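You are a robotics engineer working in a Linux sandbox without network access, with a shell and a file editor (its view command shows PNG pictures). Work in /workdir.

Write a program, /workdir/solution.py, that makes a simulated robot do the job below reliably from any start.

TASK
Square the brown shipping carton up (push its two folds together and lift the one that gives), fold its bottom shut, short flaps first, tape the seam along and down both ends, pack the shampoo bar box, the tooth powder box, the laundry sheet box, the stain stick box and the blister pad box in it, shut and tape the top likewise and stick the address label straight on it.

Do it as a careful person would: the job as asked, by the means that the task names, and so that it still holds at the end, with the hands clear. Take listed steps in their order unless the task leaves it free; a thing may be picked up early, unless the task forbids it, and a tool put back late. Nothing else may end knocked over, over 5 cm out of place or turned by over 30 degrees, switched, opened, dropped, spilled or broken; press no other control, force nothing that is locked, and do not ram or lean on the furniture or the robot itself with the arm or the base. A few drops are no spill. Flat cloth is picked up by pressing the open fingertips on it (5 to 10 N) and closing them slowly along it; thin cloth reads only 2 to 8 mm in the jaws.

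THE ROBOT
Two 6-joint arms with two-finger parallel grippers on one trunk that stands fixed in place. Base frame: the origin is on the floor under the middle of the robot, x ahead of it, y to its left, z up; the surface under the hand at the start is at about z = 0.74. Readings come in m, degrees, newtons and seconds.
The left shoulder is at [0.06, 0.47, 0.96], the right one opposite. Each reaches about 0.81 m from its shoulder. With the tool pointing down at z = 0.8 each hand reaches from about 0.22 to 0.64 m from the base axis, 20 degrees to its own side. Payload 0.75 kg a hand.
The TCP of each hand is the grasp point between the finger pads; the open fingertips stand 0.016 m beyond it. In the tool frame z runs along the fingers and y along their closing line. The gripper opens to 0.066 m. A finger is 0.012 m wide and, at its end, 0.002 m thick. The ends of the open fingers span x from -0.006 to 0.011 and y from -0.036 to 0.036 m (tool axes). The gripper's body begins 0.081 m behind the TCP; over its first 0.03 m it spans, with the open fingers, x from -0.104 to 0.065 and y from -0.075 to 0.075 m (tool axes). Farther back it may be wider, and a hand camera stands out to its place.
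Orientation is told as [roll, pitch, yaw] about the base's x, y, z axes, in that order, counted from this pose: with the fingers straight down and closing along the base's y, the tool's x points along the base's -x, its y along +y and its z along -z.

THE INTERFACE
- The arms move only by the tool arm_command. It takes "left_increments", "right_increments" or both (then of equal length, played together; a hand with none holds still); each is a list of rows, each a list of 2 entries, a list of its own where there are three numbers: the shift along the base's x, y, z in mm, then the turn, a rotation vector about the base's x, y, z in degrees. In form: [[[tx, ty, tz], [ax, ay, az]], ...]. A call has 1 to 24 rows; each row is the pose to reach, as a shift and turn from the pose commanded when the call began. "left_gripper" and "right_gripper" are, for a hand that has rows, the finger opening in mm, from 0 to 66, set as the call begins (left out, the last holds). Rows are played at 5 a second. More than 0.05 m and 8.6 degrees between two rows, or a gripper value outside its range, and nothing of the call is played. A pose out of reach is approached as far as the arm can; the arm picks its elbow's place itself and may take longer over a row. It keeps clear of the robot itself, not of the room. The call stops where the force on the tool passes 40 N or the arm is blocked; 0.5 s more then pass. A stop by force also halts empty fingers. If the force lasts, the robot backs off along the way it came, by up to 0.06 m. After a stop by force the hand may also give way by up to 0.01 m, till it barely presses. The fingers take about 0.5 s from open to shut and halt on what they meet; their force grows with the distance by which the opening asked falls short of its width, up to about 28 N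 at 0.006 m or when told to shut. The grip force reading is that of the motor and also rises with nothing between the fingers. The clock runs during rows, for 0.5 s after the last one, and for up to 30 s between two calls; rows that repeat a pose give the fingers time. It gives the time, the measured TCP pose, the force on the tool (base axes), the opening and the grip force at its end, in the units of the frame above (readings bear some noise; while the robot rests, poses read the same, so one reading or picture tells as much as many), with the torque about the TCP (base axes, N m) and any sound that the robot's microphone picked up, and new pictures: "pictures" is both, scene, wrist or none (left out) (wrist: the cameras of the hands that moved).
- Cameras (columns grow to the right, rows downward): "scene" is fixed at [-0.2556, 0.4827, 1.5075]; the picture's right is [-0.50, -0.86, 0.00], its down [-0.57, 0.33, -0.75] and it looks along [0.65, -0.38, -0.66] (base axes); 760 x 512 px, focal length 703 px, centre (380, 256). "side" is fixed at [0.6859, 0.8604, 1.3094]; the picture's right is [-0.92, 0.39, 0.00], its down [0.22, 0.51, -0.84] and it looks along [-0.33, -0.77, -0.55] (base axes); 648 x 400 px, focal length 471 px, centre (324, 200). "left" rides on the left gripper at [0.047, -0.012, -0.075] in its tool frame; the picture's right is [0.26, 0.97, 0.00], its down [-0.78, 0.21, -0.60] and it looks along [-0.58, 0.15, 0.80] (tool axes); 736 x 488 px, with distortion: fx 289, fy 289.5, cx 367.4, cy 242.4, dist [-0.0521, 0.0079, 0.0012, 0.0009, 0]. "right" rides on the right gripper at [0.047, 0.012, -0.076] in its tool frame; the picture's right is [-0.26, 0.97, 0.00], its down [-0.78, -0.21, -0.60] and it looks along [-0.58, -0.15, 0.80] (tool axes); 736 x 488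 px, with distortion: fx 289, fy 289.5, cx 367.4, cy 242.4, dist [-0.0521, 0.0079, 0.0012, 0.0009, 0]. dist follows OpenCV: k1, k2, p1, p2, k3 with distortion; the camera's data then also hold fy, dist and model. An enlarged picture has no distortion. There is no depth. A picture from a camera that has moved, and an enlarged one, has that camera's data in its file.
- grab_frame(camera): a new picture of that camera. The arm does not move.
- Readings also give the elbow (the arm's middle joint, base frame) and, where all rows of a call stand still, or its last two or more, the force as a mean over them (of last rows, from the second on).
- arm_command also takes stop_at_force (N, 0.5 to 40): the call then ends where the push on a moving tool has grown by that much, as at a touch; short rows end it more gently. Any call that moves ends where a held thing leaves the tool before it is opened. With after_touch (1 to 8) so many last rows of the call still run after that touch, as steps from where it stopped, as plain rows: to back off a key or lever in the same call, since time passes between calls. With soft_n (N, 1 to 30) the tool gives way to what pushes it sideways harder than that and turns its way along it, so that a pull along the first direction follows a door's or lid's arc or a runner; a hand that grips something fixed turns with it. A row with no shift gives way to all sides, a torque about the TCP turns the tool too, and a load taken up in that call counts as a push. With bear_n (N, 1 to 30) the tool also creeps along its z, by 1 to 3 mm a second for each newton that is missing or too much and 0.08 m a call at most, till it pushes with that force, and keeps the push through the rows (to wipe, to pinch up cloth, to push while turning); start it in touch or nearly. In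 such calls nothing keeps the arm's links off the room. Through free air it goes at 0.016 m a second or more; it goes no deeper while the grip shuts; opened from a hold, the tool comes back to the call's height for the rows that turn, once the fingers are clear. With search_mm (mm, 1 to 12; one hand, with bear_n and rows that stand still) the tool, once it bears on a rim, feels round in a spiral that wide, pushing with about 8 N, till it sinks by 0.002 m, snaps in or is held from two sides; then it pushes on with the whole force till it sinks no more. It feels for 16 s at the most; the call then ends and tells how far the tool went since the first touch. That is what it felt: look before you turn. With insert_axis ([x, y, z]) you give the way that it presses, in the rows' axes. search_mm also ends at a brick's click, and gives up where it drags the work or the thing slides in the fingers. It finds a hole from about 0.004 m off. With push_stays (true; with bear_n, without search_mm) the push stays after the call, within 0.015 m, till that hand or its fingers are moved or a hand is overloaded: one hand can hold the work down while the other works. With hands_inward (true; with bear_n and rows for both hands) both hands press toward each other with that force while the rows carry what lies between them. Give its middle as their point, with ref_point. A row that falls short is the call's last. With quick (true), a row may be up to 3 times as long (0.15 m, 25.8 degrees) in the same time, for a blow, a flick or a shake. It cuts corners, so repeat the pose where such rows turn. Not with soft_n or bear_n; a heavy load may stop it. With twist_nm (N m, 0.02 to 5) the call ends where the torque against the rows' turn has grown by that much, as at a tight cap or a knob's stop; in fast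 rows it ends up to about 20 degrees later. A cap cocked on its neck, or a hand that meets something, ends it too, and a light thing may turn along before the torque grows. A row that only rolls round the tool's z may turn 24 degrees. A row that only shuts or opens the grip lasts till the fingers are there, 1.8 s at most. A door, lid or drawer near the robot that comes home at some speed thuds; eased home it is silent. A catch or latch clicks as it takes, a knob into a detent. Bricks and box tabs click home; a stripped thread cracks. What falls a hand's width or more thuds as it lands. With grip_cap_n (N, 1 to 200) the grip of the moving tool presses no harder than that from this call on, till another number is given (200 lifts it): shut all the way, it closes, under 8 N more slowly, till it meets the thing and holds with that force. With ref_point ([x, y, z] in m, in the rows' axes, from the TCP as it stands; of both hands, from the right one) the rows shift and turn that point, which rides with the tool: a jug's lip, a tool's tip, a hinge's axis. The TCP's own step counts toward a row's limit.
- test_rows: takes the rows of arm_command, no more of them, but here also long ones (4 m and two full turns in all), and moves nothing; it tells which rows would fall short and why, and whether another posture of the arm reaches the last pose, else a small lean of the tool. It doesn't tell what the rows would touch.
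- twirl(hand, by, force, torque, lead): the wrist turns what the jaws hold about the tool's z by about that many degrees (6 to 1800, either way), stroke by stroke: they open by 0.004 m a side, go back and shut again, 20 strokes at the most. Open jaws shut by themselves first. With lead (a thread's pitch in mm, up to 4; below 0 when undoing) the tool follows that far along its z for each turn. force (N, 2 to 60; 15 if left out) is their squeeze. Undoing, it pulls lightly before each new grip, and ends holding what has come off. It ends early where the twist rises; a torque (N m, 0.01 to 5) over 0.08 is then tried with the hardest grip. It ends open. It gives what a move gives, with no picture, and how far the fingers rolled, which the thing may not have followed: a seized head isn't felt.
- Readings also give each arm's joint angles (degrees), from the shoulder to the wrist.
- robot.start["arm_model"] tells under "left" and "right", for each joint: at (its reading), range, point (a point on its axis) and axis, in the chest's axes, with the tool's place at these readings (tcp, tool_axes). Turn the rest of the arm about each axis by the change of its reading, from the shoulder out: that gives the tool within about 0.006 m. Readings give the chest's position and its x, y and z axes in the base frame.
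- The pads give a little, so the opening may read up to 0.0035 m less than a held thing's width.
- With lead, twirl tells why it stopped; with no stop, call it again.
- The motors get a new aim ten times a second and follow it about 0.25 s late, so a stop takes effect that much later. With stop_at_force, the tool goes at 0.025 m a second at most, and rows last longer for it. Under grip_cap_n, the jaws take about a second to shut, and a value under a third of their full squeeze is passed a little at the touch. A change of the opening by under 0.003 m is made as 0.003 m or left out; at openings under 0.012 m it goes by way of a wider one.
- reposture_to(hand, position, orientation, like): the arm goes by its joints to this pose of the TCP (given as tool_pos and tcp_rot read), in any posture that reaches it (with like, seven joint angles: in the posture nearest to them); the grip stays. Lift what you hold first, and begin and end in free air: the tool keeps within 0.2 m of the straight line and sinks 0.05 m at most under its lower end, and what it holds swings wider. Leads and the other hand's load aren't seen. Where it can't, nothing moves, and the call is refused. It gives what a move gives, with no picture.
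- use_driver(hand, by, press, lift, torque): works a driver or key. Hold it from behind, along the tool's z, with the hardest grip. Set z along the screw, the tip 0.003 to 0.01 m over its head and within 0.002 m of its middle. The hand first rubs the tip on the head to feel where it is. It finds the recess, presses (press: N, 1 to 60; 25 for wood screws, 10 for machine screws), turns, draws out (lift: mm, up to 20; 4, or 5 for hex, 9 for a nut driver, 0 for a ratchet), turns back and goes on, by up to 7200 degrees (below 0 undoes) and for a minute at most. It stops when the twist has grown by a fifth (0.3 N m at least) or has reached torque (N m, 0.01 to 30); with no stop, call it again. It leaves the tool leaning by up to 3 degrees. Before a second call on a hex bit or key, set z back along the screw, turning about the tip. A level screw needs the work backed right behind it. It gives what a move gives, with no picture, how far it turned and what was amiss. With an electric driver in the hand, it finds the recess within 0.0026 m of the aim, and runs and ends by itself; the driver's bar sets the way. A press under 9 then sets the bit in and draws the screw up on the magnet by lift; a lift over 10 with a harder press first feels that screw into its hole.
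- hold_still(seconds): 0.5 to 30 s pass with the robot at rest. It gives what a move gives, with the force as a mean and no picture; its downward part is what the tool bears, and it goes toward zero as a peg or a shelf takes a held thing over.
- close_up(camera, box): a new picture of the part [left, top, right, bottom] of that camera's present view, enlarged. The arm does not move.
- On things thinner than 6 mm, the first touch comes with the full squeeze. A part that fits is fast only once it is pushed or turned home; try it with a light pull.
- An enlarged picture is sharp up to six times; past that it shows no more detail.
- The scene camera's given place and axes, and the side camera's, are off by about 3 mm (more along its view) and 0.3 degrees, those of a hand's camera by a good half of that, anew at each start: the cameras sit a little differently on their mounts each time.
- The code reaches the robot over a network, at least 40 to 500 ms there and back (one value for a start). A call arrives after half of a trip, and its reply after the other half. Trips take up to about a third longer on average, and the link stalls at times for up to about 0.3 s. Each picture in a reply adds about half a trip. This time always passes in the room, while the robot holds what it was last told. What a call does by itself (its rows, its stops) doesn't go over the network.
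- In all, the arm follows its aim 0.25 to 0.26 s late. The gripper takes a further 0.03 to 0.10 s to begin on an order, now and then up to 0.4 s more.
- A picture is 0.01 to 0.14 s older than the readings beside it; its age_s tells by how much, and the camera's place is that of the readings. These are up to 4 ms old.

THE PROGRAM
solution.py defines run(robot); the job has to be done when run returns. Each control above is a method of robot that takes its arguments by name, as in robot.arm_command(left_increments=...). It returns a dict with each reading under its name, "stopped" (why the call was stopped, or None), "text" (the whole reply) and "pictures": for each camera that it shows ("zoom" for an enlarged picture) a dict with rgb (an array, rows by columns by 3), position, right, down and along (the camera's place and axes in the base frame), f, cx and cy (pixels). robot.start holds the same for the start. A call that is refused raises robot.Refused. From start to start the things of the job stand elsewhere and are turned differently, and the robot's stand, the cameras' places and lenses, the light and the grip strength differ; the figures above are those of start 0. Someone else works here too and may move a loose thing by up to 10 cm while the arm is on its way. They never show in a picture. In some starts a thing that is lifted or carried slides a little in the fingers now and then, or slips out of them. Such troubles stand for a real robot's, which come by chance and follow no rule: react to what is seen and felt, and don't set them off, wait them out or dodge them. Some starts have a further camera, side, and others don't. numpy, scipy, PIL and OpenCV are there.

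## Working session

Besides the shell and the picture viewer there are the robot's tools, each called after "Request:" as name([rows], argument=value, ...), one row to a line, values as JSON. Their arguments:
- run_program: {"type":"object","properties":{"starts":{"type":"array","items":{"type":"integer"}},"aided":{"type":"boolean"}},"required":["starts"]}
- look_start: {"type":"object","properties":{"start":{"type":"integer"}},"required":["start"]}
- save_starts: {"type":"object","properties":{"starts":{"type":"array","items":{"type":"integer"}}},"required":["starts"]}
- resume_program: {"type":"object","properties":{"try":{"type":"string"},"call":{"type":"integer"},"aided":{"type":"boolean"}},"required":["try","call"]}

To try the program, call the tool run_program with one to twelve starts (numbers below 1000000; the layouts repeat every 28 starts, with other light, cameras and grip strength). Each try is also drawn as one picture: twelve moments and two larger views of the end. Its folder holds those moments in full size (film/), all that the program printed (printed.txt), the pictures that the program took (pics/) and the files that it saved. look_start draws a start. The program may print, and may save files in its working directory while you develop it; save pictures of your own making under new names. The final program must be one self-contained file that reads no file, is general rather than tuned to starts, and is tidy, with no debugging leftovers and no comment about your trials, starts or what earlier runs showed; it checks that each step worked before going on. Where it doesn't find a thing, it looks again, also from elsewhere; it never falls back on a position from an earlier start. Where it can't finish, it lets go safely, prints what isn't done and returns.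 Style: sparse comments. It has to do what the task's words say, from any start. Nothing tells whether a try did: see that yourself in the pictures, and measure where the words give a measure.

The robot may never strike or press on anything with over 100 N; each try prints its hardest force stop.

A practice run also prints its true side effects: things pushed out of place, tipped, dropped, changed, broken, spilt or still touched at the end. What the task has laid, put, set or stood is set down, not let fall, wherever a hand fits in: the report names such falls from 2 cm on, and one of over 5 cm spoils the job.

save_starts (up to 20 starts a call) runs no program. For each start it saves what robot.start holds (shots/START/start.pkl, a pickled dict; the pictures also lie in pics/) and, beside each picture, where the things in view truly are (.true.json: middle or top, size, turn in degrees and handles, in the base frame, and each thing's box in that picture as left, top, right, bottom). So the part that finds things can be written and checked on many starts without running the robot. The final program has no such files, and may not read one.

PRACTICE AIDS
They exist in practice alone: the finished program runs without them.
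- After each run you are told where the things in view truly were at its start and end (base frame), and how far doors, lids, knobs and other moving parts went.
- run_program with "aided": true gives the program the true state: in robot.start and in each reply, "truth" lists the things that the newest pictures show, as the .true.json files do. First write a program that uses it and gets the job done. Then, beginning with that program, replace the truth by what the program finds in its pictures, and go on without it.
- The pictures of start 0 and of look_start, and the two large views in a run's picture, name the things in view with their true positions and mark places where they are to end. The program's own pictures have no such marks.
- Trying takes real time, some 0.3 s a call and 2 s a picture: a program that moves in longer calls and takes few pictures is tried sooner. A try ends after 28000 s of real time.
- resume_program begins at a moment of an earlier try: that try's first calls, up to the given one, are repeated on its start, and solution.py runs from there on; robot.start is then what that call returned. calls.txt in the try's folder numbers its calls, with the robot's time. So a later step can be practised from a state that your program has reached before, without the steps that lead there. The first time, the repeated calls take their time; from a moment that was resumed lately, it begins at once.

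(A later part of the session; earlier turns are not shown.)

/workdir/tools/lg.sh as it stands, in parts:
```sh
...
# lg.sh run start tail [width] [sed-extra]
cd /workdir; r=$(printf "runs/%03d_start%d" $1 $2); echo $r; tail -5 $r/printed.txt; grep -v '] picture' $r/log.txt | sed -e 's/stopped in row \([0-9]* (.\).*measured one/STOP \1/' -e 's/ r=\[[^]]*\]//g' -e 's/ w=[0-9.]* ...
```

```bash
cd /workdir; for s in 0; do awk '/==== \[147\]/,/==== \[223\]/' runs/061_start$s/log.txt | sed -e 's/ r=\[[^]]*\]//g' -e 's/ q=\[[^]]*\]//g' -e 's/# f=[^ ]* c=[0-9]*//' -e 's/  */ /g' | cut -c1-200; done
```

```text
==== [147] 8 tape the bottom's first half t=219
[148] see_gun:1 | r [402 -330 987] d=[-2.0 -0.8 -1.7] F=[-7 -2 -2] w=66.0 C=[277 -3 876]/-85/90
 see find_gun [507, -308, 769]/-3 err [-3.1, -1.0, 0.0]/-1.1 0.5s
[152] take_gun:5 | r [429 -323 847] d=[0.5 0.1 0.9] F=[-4 -2 2] w=60.0 C=[277 -3 876]/-85/90
[153] take_gun:6 | r [429 -323 812] d=[0.6 0.5 0.5] F=[1 1 4] w=60.0 C=[277 -3 876]/-85/90
[154] take_gun:7 | r [428 -324 810] d=[-0.4 -1.1 -1.1] F=[-1 0 1] w=60.0 C=[277 -3 876]/-85/90
[155] take_gun:8 | r [428 -326 765] d=[-0.3 -2.7 -1.1] F=[0 -1 4] w=60.0 C=[277 -3 876]/-85/90
[156] take_gun:9 | r [428 -325 765] d=[-0.3 -1.7 -1.4] F=[-1 1 5] w=21.7 C=[277 -3 876]/-85/90
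[157] take_gun:14 | r [493 -331 905] d=[-1.8 -1.7 -3.1] F=[-9 -4 -2] w=21.7 C=[277 -3 876]/-85/90 held=[-53 18 70]/30/1 roller=[395 286 -167]
[158] take_gun:16 | r [426 -326 1062] d=[-1.8 -2.6 -4.1] F=[4 2 -7] w=21.7 C=[277 -3 876]/-85/90 held=[6 17 89]/-18/1 roller=[375 144 -73]
[159] draw_tape:11 | r [346 -260 1158] d=[-0.6 -1.8 -1.1] F=[2 1 -1] w=21.7 C=[277 -3 876]/-85/90 held=[10 19 84]/-18/0 roller=[135 -179 106]
[160] draw_tape:12 | r [339 -159 1107] d=[-0.9 -1.0 -2.6] F=[1 1 -2] w=21.7 C=[277 -3 876]/-85/90 held=[11 19 84]/-18/0 roller=[35 -180 55]
[161] draw_tape:13 | r [340 -158 1109] d=[-0.1 -0.0 -0.7] F=[-9 -3 -6] w=21.7 C=[277 -3 876]/-85/90 held=[11 19 84]/-17/-0 roller=[33 -179 57]
[162] draw_tape:15 | r [341 -161 1077] d=[1.3 -2.3 -4.2] F=[1 0 0] w=21.7 C=[277 -3 876]/-85/90 held=[10 13 85]/-17/-0 roller=[38 -177 19]
[163] draw_tape:15 | r [360 -160 1076] d=[0.1 -3.1 -5.3] F=[-10 -3 -7] w=21.7 C=[277 -3 876]/-85/90 held=[10 14 85]/-17/-1 roller=[40 -158 17]
[164] draw_tape:15 | r [369 -160 1074] d=[0.7 -3.2 -4.5] F=[-9 -3 -7] w=21.7 C=[277 -3 876]/-85/90 held=[10 14 86]/-17/-1 roller=[39 -149 14]
[165] draw_tape:15 | r [352 -159 1068] d=[2.1 -1.6 -7.1] F=[11 4 -4] w=21.7 C=[277 -3 876]/-85/90 held=[10 13 86]/-17/-1 roller=[39 -167 9]
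[166] draw_tape:17 | r [363 -180 1076] d=[1.6 -2.7 -5.9] F=[-8 -2 -6] w=21.7 C=[277 -3 876]/-85/90 held=[9 13 86]/-17/-1 roller=[59 -155 14]
[167] draw_tape:17 | r [363 -186 1071] d=[1.3 -1.9 -7.2] F=[12 4 -4] w=21.7 C=[277 -3 876]/-85/90 held=[9 13 85]/-17/-1 roller=[66 -156 11]
[168] draw_tape:17 | r [370 -167 1072] d=[0.0 -3.1 -5.8] F=[-8 -4 -5] w=21.7 C=[277 -3 876]/-85/90 held=[9 13 85]/-16/-1 roller=[48 -146 10]
[169] draw_tape:17 | r [353 -179 1071] d=[2.0 -1.2 -6.1] F=[11 5 -3] w=21.7 C=[277 -3 876]/-85/90 held=[9 13 86]/-16/-0 roller=[56 -165 11]
[170] draw_tape:17 | r [363 -199 1076] d=[0.2 -2.3 -5.6] F=[-8 -3 -6] w=22.0 C=[277 -3 876]/-85/90 held=[-3 12 87]/-8/-2 roller=[63 -129 1]
[171] draw_tape:17 | r [364 -207 1073] d=[0.8 -2.9 -5.3] F=[10 4 -3] w=22.0 C=[277 -3 876]/-85/90 held=[-3 12 87]/-7/-2 roller=[72 -129 -2]
[172] draw_tape:17 | r [372 -187 1071] d=[0.7 -3.2 -6.1] F=[-9 -3 -6] w=22.0 C=[276 -3 876]/-85/90 held=[-4 12 87]/-7/-1 roller=[51 -117 -4]
[173] draw_tape:17 | r [355 -199 1070] d=[2.0 -1.8 -7.7] F=[11 4 -3] w=22.0 C=[276 -3 876]/-85/90 held=[-3 12 86]/-8/-1 roller=[64 -140 -3]
[174] draw_tape:17 | r [365 -220 1076] d=[1.1 -3.1 -5.9] F=[-10 -2 -7] w=22.0 C=[276 -3 876]/-85/90 held=[-4 12 86]/-8/-2 roller=[85 -128 0]
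[175] draw_tape:17 | r [365 -227 1072] d=[1.0 -3.2 -6.2] F=[9 4 -3] w=22.0 C=[276 -3 876]/-85/90 held=[-4 12 87]/-7/-2 roller=[92 -128 -3]
[176] draw_tape:17 | r [373 -207 1071] d=[-0.3 -2.9 -6.1] F=[-10 -3 -5] w=22.0 C=[276 -3 876]/-85/90 held=[-4 12 87]/-7/-1 roller=[72 -119 -4]
[177] draw_tape:17 | r [356 -220 1071] d=[1.5 -2.7 -6.4] F=[12 3 -3] w=22.0 C=[276 -3 876]/-85/90 held=[-4 12 87]/-8/-1 roller=[84 -137 -5]
[178] draw_tape:17 | r [365 -241 1076] d=[0.1 -3.9 -5.5] F=[-8 -1 -6] w=22.0 C=[276 -3 876]/-85/90 held=[-3 12 86]/-7/-2 roller=[106 -129 1]
[179] draw_tape:17 | r [366 -247 1073] d=[0.1 -3.2 -5.1] F=[8 2 -4] w=22.0 C=[276 -3 876]/-85/90 held=[-4 12 86]/-7/-2 roller=[112 -128 -2]
[180] draw_tape:17 | r [374 -227 1072] d=[-0.1 -2.8 -5.8] F=[-8 -4 -6] w=22.0 C=[276 -3 876]/-85/90 held=[-4 13 86]/-8/-1 roller=[91 -119 -2]
[181] draw_tape:17 | r [356 -239 1071] d=[0.3 -2.0 -6.8] F=[11 3 -3] w=22.0 C=[276 -3 876]/-85/90 held=[-4 12 87]/-7/-1 roller=[102 -138 -4]
[182] draw_tape:17 | r [367 -259 1076] d=[0.1 -2.1 -5.6] F=[-8 0 -6] w=22.0 C=[276 -3 876]/-85/90 held=[-3 12 86]/-8/-2 roller=[124 -130 2]
[183] draw_tape:17 | r [367 -265 1072] d=[0.2 -1.8 -6.8] F=[3 1 -2] w=22.0 C=[276 -3 876]/-85/90 held=[-4 12 87]/-7/-1 roller=[129 -128 -3]
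[184] draw_tape:17 | r [376 -247 1072] d=[0.1 -2.7 -5.2] F=[-9 -2 -6] w=22.0 C=[276 -3 876]/-85/90 held=[-4 12 86]/-7/-2 roller=[113 -118 -5]
[185] draw_tape:17 | r [358 -259 1072] d=[1.5 -2.0 -5.8] F=[11 2 -4] w=22.0 C=[276 -3 876]/-85/90 held=[-4 12 86]/-7/-1 roller=[121 -137 -2]
[186] draw_tape:17 | r [368 -279 1077] d=[0.3 -2.5 -4.8] F=[-9 -1 -6] w=22.0 C=[276 -3 876]/-85/90 held=[-5 12 86]/-7/-2 roller=[144 -127 1]
[187] draw_tape:17 | r [369 -286 1073] d=[0.6 -2.6 -5.5] F=[-2 0 -3] w=22.0 C=[276 -3 876]/-85/90 held=[-4 13 86]/-7/-1 roller=[150 -127 -2]
[188] draw_tape:17 | r [377 -266 1071] d=[-0.3 -2.5 -6.0] F=[-9 -2 -5] w=22.0 C=[276 -3 876]/-85/90 held=[-4 12 86]/-7/-2 roller=[132 -119 -4]
[189] draw_tape:17 | r [358 -280 1071] d=[-0.3 -2.3 -6.1] F=[11 2 -4] w=22.0 C=[276 -3 876]/-85/90 held=[-4 12 86]/-7/-2 roller=[144 -139 -4]
[190] draw_tape:18 | r [368 -291 1077] d=[-0.7 -1.9 -5.0] F=[-9 0 -5] w=22.0 C=[276 -3 876]/-85/90 held=[-4 12 86]/-8/-1 roller=[157 -130 1]
[191] draw_tape:19 | r [367 -290 1110] d=[-1.6 -0.8 -0.0] F=[3 0 -6] w=22.0 C=[276 -3 876]/-85/90 held=[-4 17 85]/-8/-1 roller=[149 -128 41]
[192] draw_tape:20 | r [358 -346 992] d=[0.7 -0.6 -1.5] F=[8 -2 -7] w=22.0 C=[276 -3 876]/-85/90 held=[-6 16 85]/-7/-0 roller=[160 -139 -11]
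[193] draw_tape:22 | r [355 -336 993] d=[-2.9 9.5 -0.6] F=[8 -2 -6] w=22.0 C=[276 -3 876]/-85/90 held=[-7 18 86]/-7/-1 roller=[151 -145 -8]
[194] draw_tape:23 | r [369 -334 1002] d=[-4.0 9.7 0.5] F=[-8 1 -4] w=22.0 C=[276 -3 876]/-85/90 held=[-7 18 85]/-7/-1 roller=[151 -132 3]
[195] draw_tape:23 | r [369 -334 1007] d=[-3.6 9.9 0.0] F=[1 0 -10] w=22.0 C=[276 -3 876]/-85/90 held=[-7 17 86]/-7/-1 roller=[150 -132 8]
[196] draw_tape:23 | r [370 -334 1013] d=[-3.1 10.1 -0.6] F=[2 0 -11] w=22.0 C=[276 -3 876]/-85/90 held=[-6 18 86]/-7/-1 roller=[150 -132 14]
[197] draw_tape:23 | r [369 -334 1019] d=[-4.1 10.5 -0.7] F=[0 -1 -10] w=22.0 C=[276 -3 876]/-85/90 held=[-7 18 86]/-7/-1 roller=[150 -132 20]
[198] draw_tape:23 | r [369 -330 1001] d=[-3.3 10.3 -0.3] F=[-1 0 -2] w=22.0 C=[276 -3 876]/-85/90 held=[-6 18 85]/-7/-1 roller=[147 -132 2]
[199] draw_tape:23 | r [369 -329 989] d=[-3.6 10.9 0.2] F=[2 0 0] w=22.0 C=[276 -3 876]/-85/90 held=[-7 18 85]/-7/-1 roller=[145 -131 -9]
[200] draw_tape:26 | r [370 -333 970] d=[-2.6 11.0 0.6] F=[2 0 0] w=22.0 C=[276 -3 876]/-85/90 held=[-7 18 85]/-7/-1 roller=[150 -131 -29]
[201] draw_tape:26 | r [370 -332 963] d=[-3.1 10.5 0.3] F=[1 0 -1] w=22.0 C=[276 -3 876]/-85/90 held=[-6 18 85]/-8/-1 roller=[149 -132 -35]
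[202] draw_tape:26 | r [376 -328 978] d=[-4.5 11.6 -0.8] F=[0 0 -9] w=22.0 C=[276 -3 876]/-85/90 held=[-7 17 85]/-7/-1 roller=[146 -124 -22]
[203] draw_tape:26 | r [362 -331 970] d=[-2.9 9.8 0.4] F=[10 0 -8] w=22.0 C=[276 -3 876]/-85/90 held=[-6 17 86]/-7/-0 roller=[148 -141 -30]
[204] draw_tape:26 | r [369 -333 949] d=[-4.3 11.0 0.2] F=[-7 1 -1] w=22.0 C=[276 -3 876]/-85/90 held=[-6 17 86]/-7/-1 roller=[150 -132 -51]
[205] draw_tape:26 | r [369 -331 942] d=[-3.5 11.2 -0.4] F=[0 -1 -1] w=22.0 C=[276 -3 876]/-85/90 held=[-6 18 85]/-7/-0 roller=[148 -132 -57]
[206] draw_tape:26 | r [377 -328 959] d=[-3.8 11.8 -0.2] F=[-1 0 -10] w=22.0 C=[276 -3 876]/-85/90 held=[-6 17 86]/-7/-1 roller=[146 -124 -42]
[207] draw_tape:26 | r [362 -330 949] d=[-2.2 11.2 -0.1] F=[9 0 -8] w=22.0 C=[276 -3 876]/-85/90 held=[-6 17 85]/-7/-1 roller=[147 -139 -52]
[208] draw_tape:27 | r [366 -362 948] d=[0.5 -1.0 -1.3] F=[-8 1 -2] w=22.0 C=[276 -3 876]/-85/90 held=[-5 16 85]/-8/-1 roller=[179 -135 -54]
[209] draw_tape:28 | r [371 -342 1154] d=[-1.7 -0.4 -1.5] F=[-9 0 -9] w=22.0 C=[276 -3 876]/-85/90 held=[-4 16 86]/-8/-1 roller=[209 -130 78]
[210] leave_seam:1 | l [368 83 952] d=[3.4 -0.5 7.6] F=[-1 2 0] w=50.8 C=[280 -5 876]/-85/90 held=[-5 16 86]/-7/-1 roller=[209 -128 78]
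[211] leave_seam:2 | l [365 84 1024] d=[0.4 0.1 -1.1] F=[0 -1 -4] w=50.3 C=[281 -3 876]/-85/90 held=[-4 15 86]/-8/-1 roller=[209 -129 78]
[212] put_gun:3 | r [428 -324 1063] d=[0.2 0.1 -3.0] F=[0 -1 1] w=22.0 C=[281 -3 876]/-85/90 held=[9 16 89]/-20/1 roller=[368 141 -77]
[213] put_gun:4 | r [503 -325 938] d=[8.1 1.4 19.6] F=[-11 -2 13] w=22.0 C=[281 -3 876]/-85/90 held=[-33 13 81]/10/-3 roller=[387 258 -171]
[214] put_gun:5 | r [504 -325 937] d=[8.3 1.3 19.3] F=[0 1 26] w=22.0 C=[281 -3 876]/-85/90 held=[-33 13 81]/11/-3 roller=[387 258 -172]
[215] put_gun:7 | r [427 -328 785] d=[-5.3 -3.6 -7.4] F=[2 1 2] w=21.7 C=[281 -3 876]/-85/90 held=[-80 17 31]/62/1 roller=[386 268 -166]
[216] put_gun:9 | r [426 -326 765] d=[-2.2 -2.2 -1.6] F=[-3 0 14] w=21.7 C=[281 -3 876]/-85/90 held=[-80 16 25]/72/1 roller=[390 264 -153]
[217] put_gun:10 | r [424 -327 760] d=[-4.2 -3.6 -7.0] F=[1 1 3] w=59.7 C=[281 -3 876]/-85/90 held=[-82 17 22]/69/1 roller=[388 264 -162]
[218] put_gun:12 | r [423 -324 838] d=[-4.8 -0.7 -7.6] F=[0 0 -6] w=59.7 C=[281 -3 876]/-85/90
[219] see_carton:2 | l [297 278 1087] d=[-2.0 -1.0 0.2] F=[6 -1 1] w=66.0 | r [298 -282 1084] d=[-0.9 -1.1 -3.0] F=[1 0 -3] w=65.8 C=[281 -3 876]/-85/90
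 see find_carton [363, -2, 876]/-85 err [-0.8, 2.1, 0.6]/-0.8 corner 90(90) flaps [92, 90, 93, 90]([52, 88, 52, 88]) 0.5s
==== [223] 9 turn the carton t=328
```

View /workdir/runs/061_start0/film.png

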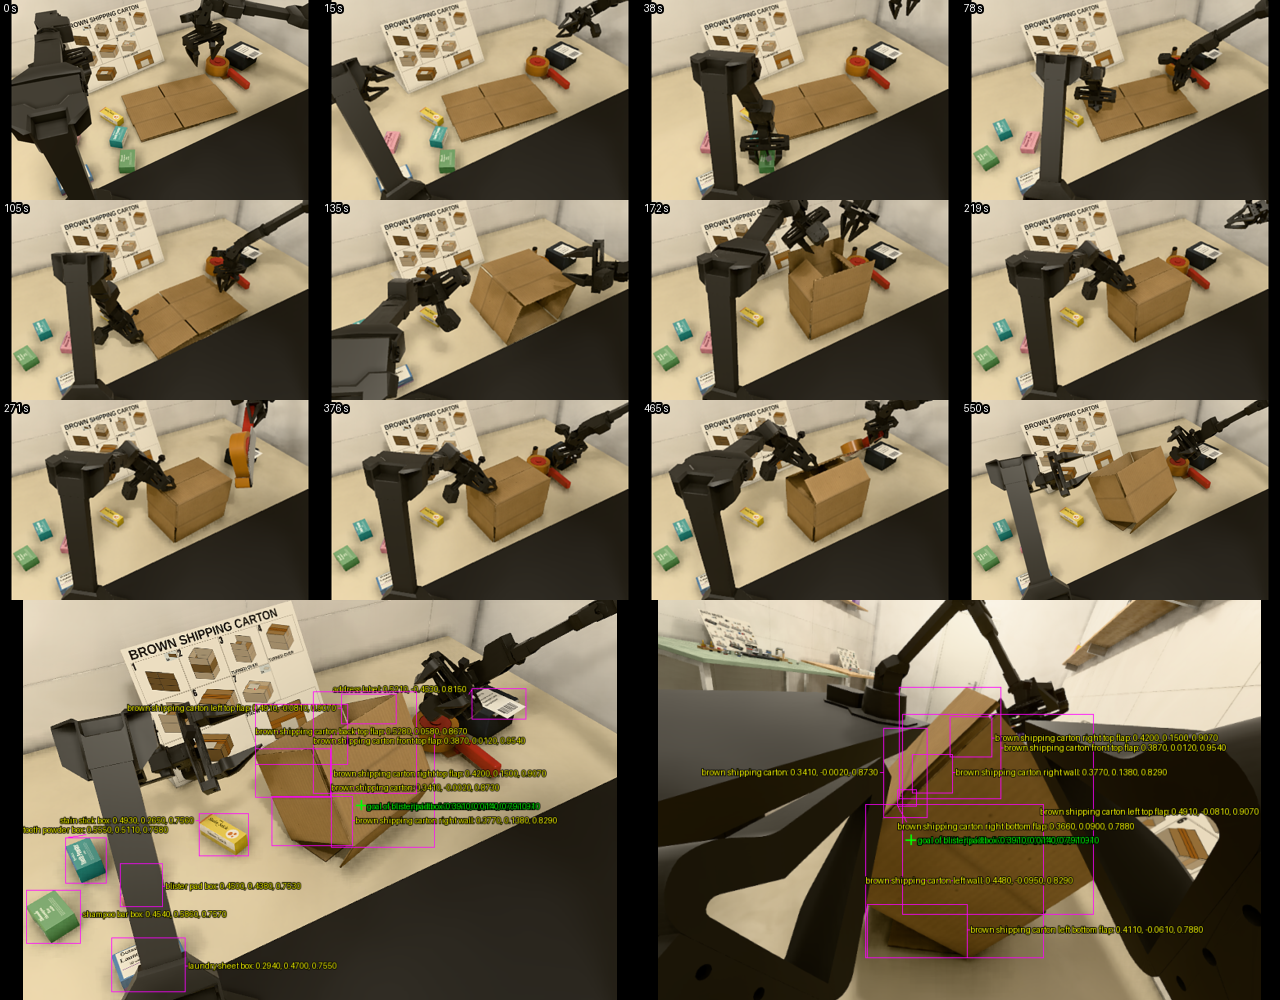

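```bash
cd /workdir; ls runs | tail -22; for r in $(ls -d runs/05*); do echo $r $(grep -c 'rip' $r/log.txt) $(grep -c draw_tape $r/log.txt); done 2>/dev/null | tail -12; head -5 runs/061_start0/calls.txt; tail -3 runs/061_start0/calls.txt | cut -c1-200; ls -la --time-style=full-iso runs/061_start0/pics | sed -n '4p;50p;100p;150p;200p' 
```

```text
041_start9
042_start9
043_start9
044_start9
045_start9
046_start9
047_start9
048_start9
049_start9
050_start9
051_start9
052_start9
053_start9
054_start9
055_start9
056_start9
057_start9
058_start9
059_start9
061_start0
061_start4
061_start9
runs/050_start9 0 0
runs/051_start9 0 0
runs/052_start9 0 0
runs/053_start9 0 0
runs/054_start9 0 0
runs/055_start9 0 0
runs/056_start9 0 0
runs/057_start9 11 0
runs/058_start9 0 0
runs/059_start9 0 0
1 0.1 s grab_frame
2 0.2 s grab_frame
3 0.6 s grab_frame
4 0.7 s grab_frame
5 3.2 s arm_command
369 545.9 s arm_command
370 547.2 s arm_command
371 549.6 s arm_command
-rw-r--r-- 1 agent agent    276 1970-01-01 00:00:00.000000000 +0000 000_left.json
-rw-r--r-- 1 agent agent    275 1970-01-01 00:00:00.000000000 +0000 048_left.json
-rw-r--r-- 1 agent agent    199 1970-01-01 00:00:00.000000000 +0000 171_zoom.json
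-rw-r--r-- 1 agent agent    277 1970-01-01 00:00:00.000000000 +0000 360_right.json
```

```bash
cd /workdir; for s in 9 4; do grep -E 'take_gun|put_gun|draw_tape:1[13]' runs/061_start$s/log.txt | sed -e 's/ r=\[[^]]*\]//g' -e 's/ q=\[[^]]*\]//g' -e 's/# f=[^ ]* c=[0-9]* C=[^/]*[^ ]*//' -e 's/  */ /g' -e 's/stopped in row.*measured one/STOP/' | cut -c1-170 | tail -9; done; cat tools/mock.py
```

```text
[146] take_gun:16 | r [496 -283 1062] d=[-0.9 -1.8 -3.7] F=[10 5 -4] w=21.7 held=[16 20 84]/-22/0 roller=[314 167 -79]
[147] draw_tape:11 | r [383 -259 1159] d=[-0.7 -2.0 -0.5] F=[-1 1 -2] w=22.1 held=[15 19 89]/-20/-0 roller=[138 -188 105]
[149] draw_tape:13 | r [380 -157 1109] d=[1.2 0.0 -0.3] F=[-8 -4 -7] w=22.1 held=[12 18 90]/-17/-1 roller=[31 -180 52]
[200] put_gun:3 | r [497 -281 1066] d=[0.6 0.3 0.1] F=[0 -1 0] w=21.9 held=[17 20 87]/-22/0 roller=[307 172 -77]
[201] put_gun:4 | r [574 -270 947] d=[10.9 2.5 28.7] F=[-7 -2 16] w=23.1 held=[9 14 62]/-23/-5 roller=[328 188 -180]
[202] put_gun:5 | r [572 -270 946] d=[8.6 2.8 27.7] F=[0 4 30] w=24.0 held=[6 13 62]/-23/-7 roller=[331 187 -179]
[203] put_gun:7 STOP | r [558 -272 938] d=[-0.0 -0.0 -0.0] F=[-2 -1 1] w=22.9 held=[0 14 58]/-22/-6 roller=[328 191 -179]
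 self.take_gun()
 File "solution.py", line 1443, in take_gun
[158] take_gun:14 | r [453 -362 907] d=[-2.5 -0.1 -1.4] F=[-7 -3 -5] w=21.7 held=[-48 16 71]/30/1 roller=[383 237 -168]
[159] take_gun:16 | r [387 -372 1064] d=[-1.7 -0.2 -1.5] F=[3 1 -7] w=21.7 held=[20 16 86]/-23/0 roller=[399 76 -81]
[160] draw_tape:11 | r [356 -258 1160] d=[-1.3 -1.5 0.8] F=[-1 0 -2] w=22.0 held=[18 17 89]/-20/-1 roller=[141 -192 106]
[162] draw_tape:13 | r [351 -156 1109] d=[0.3 1.2 -0.8] F=[-8 -4 -5] w=22.0 held=[13 18 89]/-16/-1 roller=[29 -180 52]
[213] put_gun:3 | r [387 -373 1064] d=[-1.3 -0.4 -2.2] F=[8 1 -2] w=22.0 held=[23 16 86]/-25/1 roller=[395 69 -86]
[214] put_gun:4 | r [462 -356 927] d=[6.8 4.3 8.6] F=[0 0 1] w=0.0 held=[-1 6 100]/-23/-38 roller=[476 120 -178]
[215] put_gun:5 STOP | r [461 -357 924] d=[-0.0 -0.0 -0.0] F=[0 0 0] w=0.0 held=[-65 14 171]/-126/37 roller=[306 44 -106]
 self.take_gun()
 File "solution.py", line 1443, in take_gun
"""Kinematic dry run of src/: python3 tools/mock.py START..."""
exec(open('/workdir/tools/lib.py').read())
VERB=os.environ.get('V')
def r0(v, k=1): return np.round(np.array(v) * k).astype(int).tolist()
def caller():
    f = sys._getframe(2); sw=False
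    while f.f_code.co_name in ('move', 'both', 'swing', 'settle', 'feel', 'unwind', 'carry_gun', '<lambda>', '<listcomp>','watch','command'):
        sw|=f.f_code.co_name=='swing'; f = f.f_back
    return '%s:%d' % (f.f_code.co_name, f.f_lineno - f.f_code.co_firstlineno),sw
class Robot:
    class Refused(Exception): pass
    def __init__(s,n): s.start=start(n); s.t=0; s.n=0
    def arm_command(s,**a):
        s.n+=1; s.t+=0.2*len(a.get('left_increments') or a['right_increments'])+0.7
        return dict(text='',heard='rip')
WORLD=json.load(open('/workdir/tools/world.json'))
real_command,real_read=Arm.command,Arm.read
def read(arm,reply):
    if 'left_tool_pos' in reply: return real_read(arm,reply)
    arm.q=arm.aim.copy()
Arm.read=read
def command(arm,pose):
    before=arm.aim.copy(); out=real_command(arm,pose); job.check(arm,pose,before); return out
Arm.command=command
class Sim(Job):
    def __init__(s,n):
        super().__init__(Robot(n)); s.n=n; s.said={}; s.low={}
    def note(s,tag,what,value,text=''):
        k=(tag,what)
        if k not in s.said or value<s.said[k][0]: s.said[k]=(value,text)
    def check(s,arm,pose,before):
        tag,sw=caller(); tag+=arm.name[0]
        q,m=arm.chain.solve(pose,arm.aim)
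        if m<2: s.note(tag,'limit',m,r0(q))
        if q[4]<6: s.note(tag,'straight',q[4],r0(q))
        if np.abs(arm.aim-before).max()>30: s.note(tag,'jump',-np.abs(arm.aim-before).max(),r0(before)+r0(arm.aim))
        pts=lambda a,p,q: np.vstack([np.linspace(*a.chain.links(q)[0][[4,2]],6),p@np.vstack([BODY,fingers(a.width),*[b.corners() for b in a.held]])])
        P=pts(arm,pose,q); R=np.r_[[0.035]*6,np.zeros(len(P)-6)]
        if arm.cargo=='gun' and not tag.startswith(('take','put')):
            G=np.vstack([b.at(pose@gun_in_hand()).corners() for b in GUN_HULL]); P=np.vstack([P,G]); R=np.r_[R,np.zeros(len(G))]
        things={'platform':[PLATFORM],**{k[:2]:[b] for k,b in s.boxes.items()}}
        if s.gun and not tag.startswith(('take_gun','put_gun')): things['gun']=[b.at(s.gun) for b in GUN_HULL]
        if s.label and not tag.startswith('take_label'): things['feeder']=[FEEDER.at(s.label)]
        if s.carton and (sw or tag.startswith(('pick','put_','take'))): things['carton']=s.carton.blocks()
        for k,bs in things.items():
            if tag.startswith(('pick','nudge','put_aside','set_down')) and len(k)==2 and not sw: continue
            d=min((b.distance(P)-R).min() for b in bs)
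            if d<0.004: s.note(tag,k,d*1000)
        if P[6:6+len(BODY),2].min()<TABLE+0.004: s.note(tag,'table',1000*(P[6:6+len(BODY),2].min()-TABLE))
        o=s.left if arm is s.right else s.right; Q=pts(o,o.goal,o.aim)
        d=(np.linalg.norm(P[:,None]-Q,axis=2)-R[:,None]-np.r_[[0.035]*6,np.zeros(len(Q)-6)]).min()
        if d<0.025: s.note(tag,'arms',d*1000)
        if s.carton and not tag.startswith(('pick','put_','take','set_down','nudge')):
            for p in P[P[:,2]<TABLE+0.09]:
                k=tuple(r0((p-s.place.p)[:2]/0.03)); s.low[k]=min(s.low.get(k,9),p[2]-TABLE)
    def move(s,left=None,right=None,**k):
        ok=super().move(left,right,**k); tag=caller()[0]
        for h,w in (k.get('grip') or {}).items():
            s.arms[h].width=w/1000
            if w==0 and tag.startswith('pick'): s.arms[h].width=sys._getframe(1).f_locals['box'].size[1]
            if w==0 and tag.startswith('take_gun'): s.arms[h].width=0.02
        return ok
    def feel(s,*arms,first=0.006,**k): s.move(**{a.name:a.goal.moved(-first*Z) for a in arms}); return True
    def picture(s,name,*a,**k): s.robot.t+=0.5; s.robot.n+=1; return None
    def learn_arms(s): s.flat=flat_of(s.n)@Pose((0.085,0,0))
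    def survey(s):
        th=truth(s.n); w=WORLD[str(s.n%28)]
        s.edge=level(w['edge'],0,TABLE,0); s.gun=level(*w['gun'][:2],GUN_LEVEL,w['gun'][2]); t=th['address label']; s.label=level(*t['centre'],t['yaw']+90)
        s.boxes={k:Block(level(*th[k+' box']['centre'],th[k+' box']['yaw']),BOXES[k][1]) for k in BOXES}
        P=Plan.spots(TABLE); s.bare=(P[...,0]>w['edge'])&(P[...,1]<max(b.pose.p[1] for b in s.boxes.values())+0.08)
        for b in s.boxes.values(): s.bare&=b.distance(P)>0.01
        s.swing(*[Pose((*p, 1.03), hand(0, 90)) for p in ((0.48, 0.28), (0.46, -0.42))])
    def nudge(s,box):
        super().nudge(box); k=next(k for k,b in s.boxes.items() if b is box); s.events.append('nudge '+k[:2])
        out=heading(box.pose.p-s.left.chain.shoulder); skew=wrap(box.pose.yaw-out,180); pose=level(*box.pose.p,out+skew)
        s.boxes[k]=Block(pose.turned(Z,-np.sign(skew)*38,pose@vec(-box.size[0]/3,0,0)),box.size)
    def pick(s,arm,name,*a):
        if caller()[0].startswith('put_aside') or sys._getframe(1).f_code.co_name=='put_aside': s.events.append(arm.name[0]+':'+name[:2])
        return super().pick(arm,name,*a)
    def drag(s,f,g): s.events.append('drag%s/%d'%(r0((g.p-f.p)[:2],100),g.yaw-f.yaw)); super().drag(f,g)
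    def back_off(s): raise SystemExit
    def attempt(s,step):
        t=s.robot.t
        try: step()
        except Trouble as e: return str(e)
        if VERB: print('  %s %.0fs'%(getattr(step,'func',step).__name__,s.robot.t-t))
find_flat=lambda v: job.flat
find_carton=lambda v,g,**k: g
find_box=lambda v,name,near=None,mask=1: near
find_gun=find_label=lambda v,near=None: near
if __name__=='__main__':
  for n in map(int,sys.argv[1:]):
    job=Sim(n); job.events=[]; t0=time.time(); job.work()
    print('==',n,'place',r0(job.place.p[:2],100),'berth',r0(job.berth.p[:2],100),*job.events,'| calls',job.robot.n,'t %.0f'%job.robot.t,'cpu %.0f'%(time.time()-t0))
    print('   ','; '.join('%s %s %.0f%s'%(*k,v[0],' %s'%v[1] if VERB and v[1] else '') for k,v in job.said.items()),flush=True)
    if os.environ.get('LOW'):
        for i in range(8,-9,-1): print('%3d'%(3*i),' '.join('%2d'%(1000*job.low[i,j]) if (i,j) in job.low else ' .' for j in range(14,-15,-1)))
```

```bash
cd /workdir; grep -n 'roller' runs/057_start9/log.txt | sed -e 's/ r=\[[^]]*\]//g' -e 's/ q=\[[^]]*\]//g' -e 's/# f=[^ ]* c=[0-9]* C=[^/]*[^ ]*//' -e 's/  */ /g' | cut -c1-200 | head -48; grep -l 'roller' runs/04*/log.txt runs/05*/log.txt
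```

```text
49: roller [-10.9, -15.8, 32.1] pitch 32.9 yaw -1.8 tilt 1.3
52: roller [-16.5, -14.5, 12.6] pitch 30.2 yaw -0.7 tilt 2.9
55: roller [-17.0, 4.1, 11.5] pitch 30.2 yaw -0.8 tilt 2.5
58: roller [-19.9, 13.1, 11.9] pitch 29.4 yaw -0.7 tilt 3.1
61: roller [-18.6, 9.9, 11.3] pitch 28.2 yaw -3.6 tilt 4.1
65: roller [0.7, 8.6, 11.8] pitch 28.9 yaw -1.6 tilt 2.4
68: roller [6.2, 7.8, 12.1] pitch 28.1 yaw -1.5 tilt 2.9
71: roller [19.8, 9.6, 12.8] pitch 28.3 yaw -2.2 tilt 2.6
74: roller [26.6, 7.9, 11.8] pitch 28.3 yaw -1.6 tilt 2.6
77: roller [39.7, 7.4, 12.8] pitch 28.3 yaw -1.7 tilt 2.2
80: roller [45.5, 4.9, 11.8] pitch 28.3 yaw -1.0 tilt 2.3
83: roller [60.7, 5.0, 10.7] pitch 28.9 yaw -1.2 tilt 1.6
86: roller [66.6, 6.0, 11.7] pitch 28.3 yaw -1.1 tilt 2.0
89: roller [81.0, 7.9, 10.7] pitch 28.9 yaw -1.8 tilt 1.9
92: roller [85.3, 6.1, 11.1] pitch 28.1 yaw -1.0 tilt 2.4
95: roller [99.8, 5.3, 10.7] pitch 28.9 yaw -1.2 tilt 1.8
98: roller [104.6, 6.2, 12.7] pitch 27.7 yaw -1.1 tilt 2.1
101: roller [114.0, 7.9, 10.7] pitch 28.9 yaw -1.6 tilt 2.3
105: roller [134.6, -7.4, -11.2] pitch 10.5 yaw -2.5 tilt 0.2
108: roller [134.9, -15.2, -30.2] pitch 15.9 yaw -1.3 tilt -0.1
111: roller [134.0, -0.8, -24.2] pitch 15.9 yaw -1.4 tilt -0.7
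114: roller [134.0, -1.1, -19.2] pitch 15.9 yaw -1.4 tilt -0.9
117: roller [135.1, 1.2, -38.5] pitch 16.5 yaw -1.4 tilt -0.6
120: roller [134.1, 3.5, -45.4] pitch 16.5 yaw -2.0 tilt -0.7
123: roller [134.1, 0.8, -58.2] pitch 15.9 yaw -1.4 tilt -0.9
runs/045_start9/log.txt
runs/046_start9/log.txt
runs/047_start9/log.txt
runs/048_start9/log.txt
runs/049_start9/log.txt
runs/057_start9/log.txt
```

```bash
cd /workdir; sed -n '47,126p' runs/057_start9/log.txt | sed -e 's/ r=\[[^]]*\]//g' -e 's/ q=\[[^]]*\]//g' -e 's/# f=[^ ]* c=[0-9]* C=[^/]*[^ ]*//' -e 's/  */ /g' | awk '/rip|snap/{print "   RIP"} /roller/{print $2,$3,$4}' | tr '\n' ' '; echo; grep -l rip runs/*/log.txt; sed -n '50,53p' runs/057_start9/log.txt | cut -c1-300
```

```text
[-10.9, -15.8, 32.1]    RIP [-16.5, -14.5, 12.6] [-17.0, 4.1, 11.5] [-19.9, 13.1, 11.9] [-18.6, 9.9, 11.3] [0.7, 8.6, 11.8]    RIP [6.2, 7.8, 12.1] [19.8, 9.6, 12.8]    RIP [26.6, 7.9, 11.8] [39.7, 7.4, 12.8]    RIP [45.5, 4.9, 11.8] [60.7, 5.0, 10.7]    RIP [66.6, 6.0, 11.7] [81.0, 7.9, 10.7]    RIP [85.3, 6.1, 11.1] [99.8, 5.3, 10.7]    RIP [104.6, 6.2, 12.7] [114.0, 7.9, 10.7] [134.6, -7.4, -11.2]    RIP [134.9, -15.2, -30.2] [134.0, -0.8, -24.2]    RIP [134.0, -1.1, -19.2] [135.1, 1.2, -38.5]    RIP [134.1, 3.5, -45.4]    RIP [134.1, 0.8, -58.2]    RIP 
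runs/019_start22/log.txt
runs/031_start9/log.txt
runs/036_start9/log.txt
runs/037_start9/log.txt
runs/045_start9/log.txt
runs/046_start9/log.txt
runs/047_start9/log.txt
runs/057_start9/log.txt
[390] press t=617.5 rt=440  | r [391 -127 999] d=[0.9 0.6 3.0] r=[1.5 -1.9 0.8] F=[1 0 4] w=21.9 q=[24 29 80 63 90 -6] # bbf=90.0 btf=90.3 fbf=90.0 ftf=90.3 lbf=89.7 ltf=90.0 lw=89.9 rbf=89.7 rtf=90.0 C=[325 27 792]/94/90 || heard: rip
held [-42.7, 17.9, 64.7] dip 29.8 side 1.9 w 21.9 [0.51, 0.14, 0.18]
   roller [-16.5, -14.5, 12.6] pitch 30.2 yaw -0.7 tilt 2.9
[391]  t=619.0 rt=446  | r [409 -125 998] d=[-0.7 0.6 2.2] r=[1.1 -1.4 0.8] F=[-10 -3 0] w=22.1 q=[23 33 74 63 92 -4] # bbf=90.0 btf=90.3 fbf=90.0 ftf=90.3 lbf=89.7 ltf=90.0 lw=89.9 rbf=89.7 rtf=90.0 C=[325 27 792]/94/90
```

```bash
cd /workdir; python3 - <<'E'
from PIL import Image
im=Image.open('start0/pics/000_scene.png'); print(im.size)
E
ls runs/057_start9/pics | head -30; ls runs/061_start0/pics | grep png | sed -n '25,75p' | tr '\n' ' '
```

```text
(760, 512)
394_left.json
394_left.png
395_scene.json
395_scene.png
396_side.json
396_side.png
397_scene.json
397_scene.png
398_side.json
398_side.png
405_scene.json
405_scene.png
406_side.json
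406_side.png
407_zoom.json
407_zoom.png
420_scene.json
420_scene.png
421_side.json
421_side.png
430_zoom.json
430_zoom.png
432_scene.json
432_scene.png
433_side.json
433_side.png
434_right.json
434_right.png
475_zoom.json
475_zoom.png
063_zoom.png 064_zoom.png 065_left.png 066_right.png 078_zoom.png 079_zoom.png 080_left.png 081_right.png 111_zoom.png 112_zoom.png 113_left.png 114_right.png 127_zoom.png 128_zoom.png 129_left.png 130_right.png 140_zoom.png 141_zoom.png 142_left.png 143_right.png 158_zoom.png 159_zoom.png 160_left.png 161_right.png 171_zoom.png 172_zoom.png 173_left.png 174_right.png 176_zoom.png 177_zoom.png 178_right.png 254_zoom.png 255_zoom.png 256_left.png 257_right.png 264_zoom.png 265_zoom.png 266_left.png 267_right.png 274_zoom.png 275_zoom.png 276_left.png 277_right.png 283_zoom.png 284_zoom.png 285_right.png 357_zoom.png 358_zoom.png 359_left.png 360_right.png 373_zoom.png 
```

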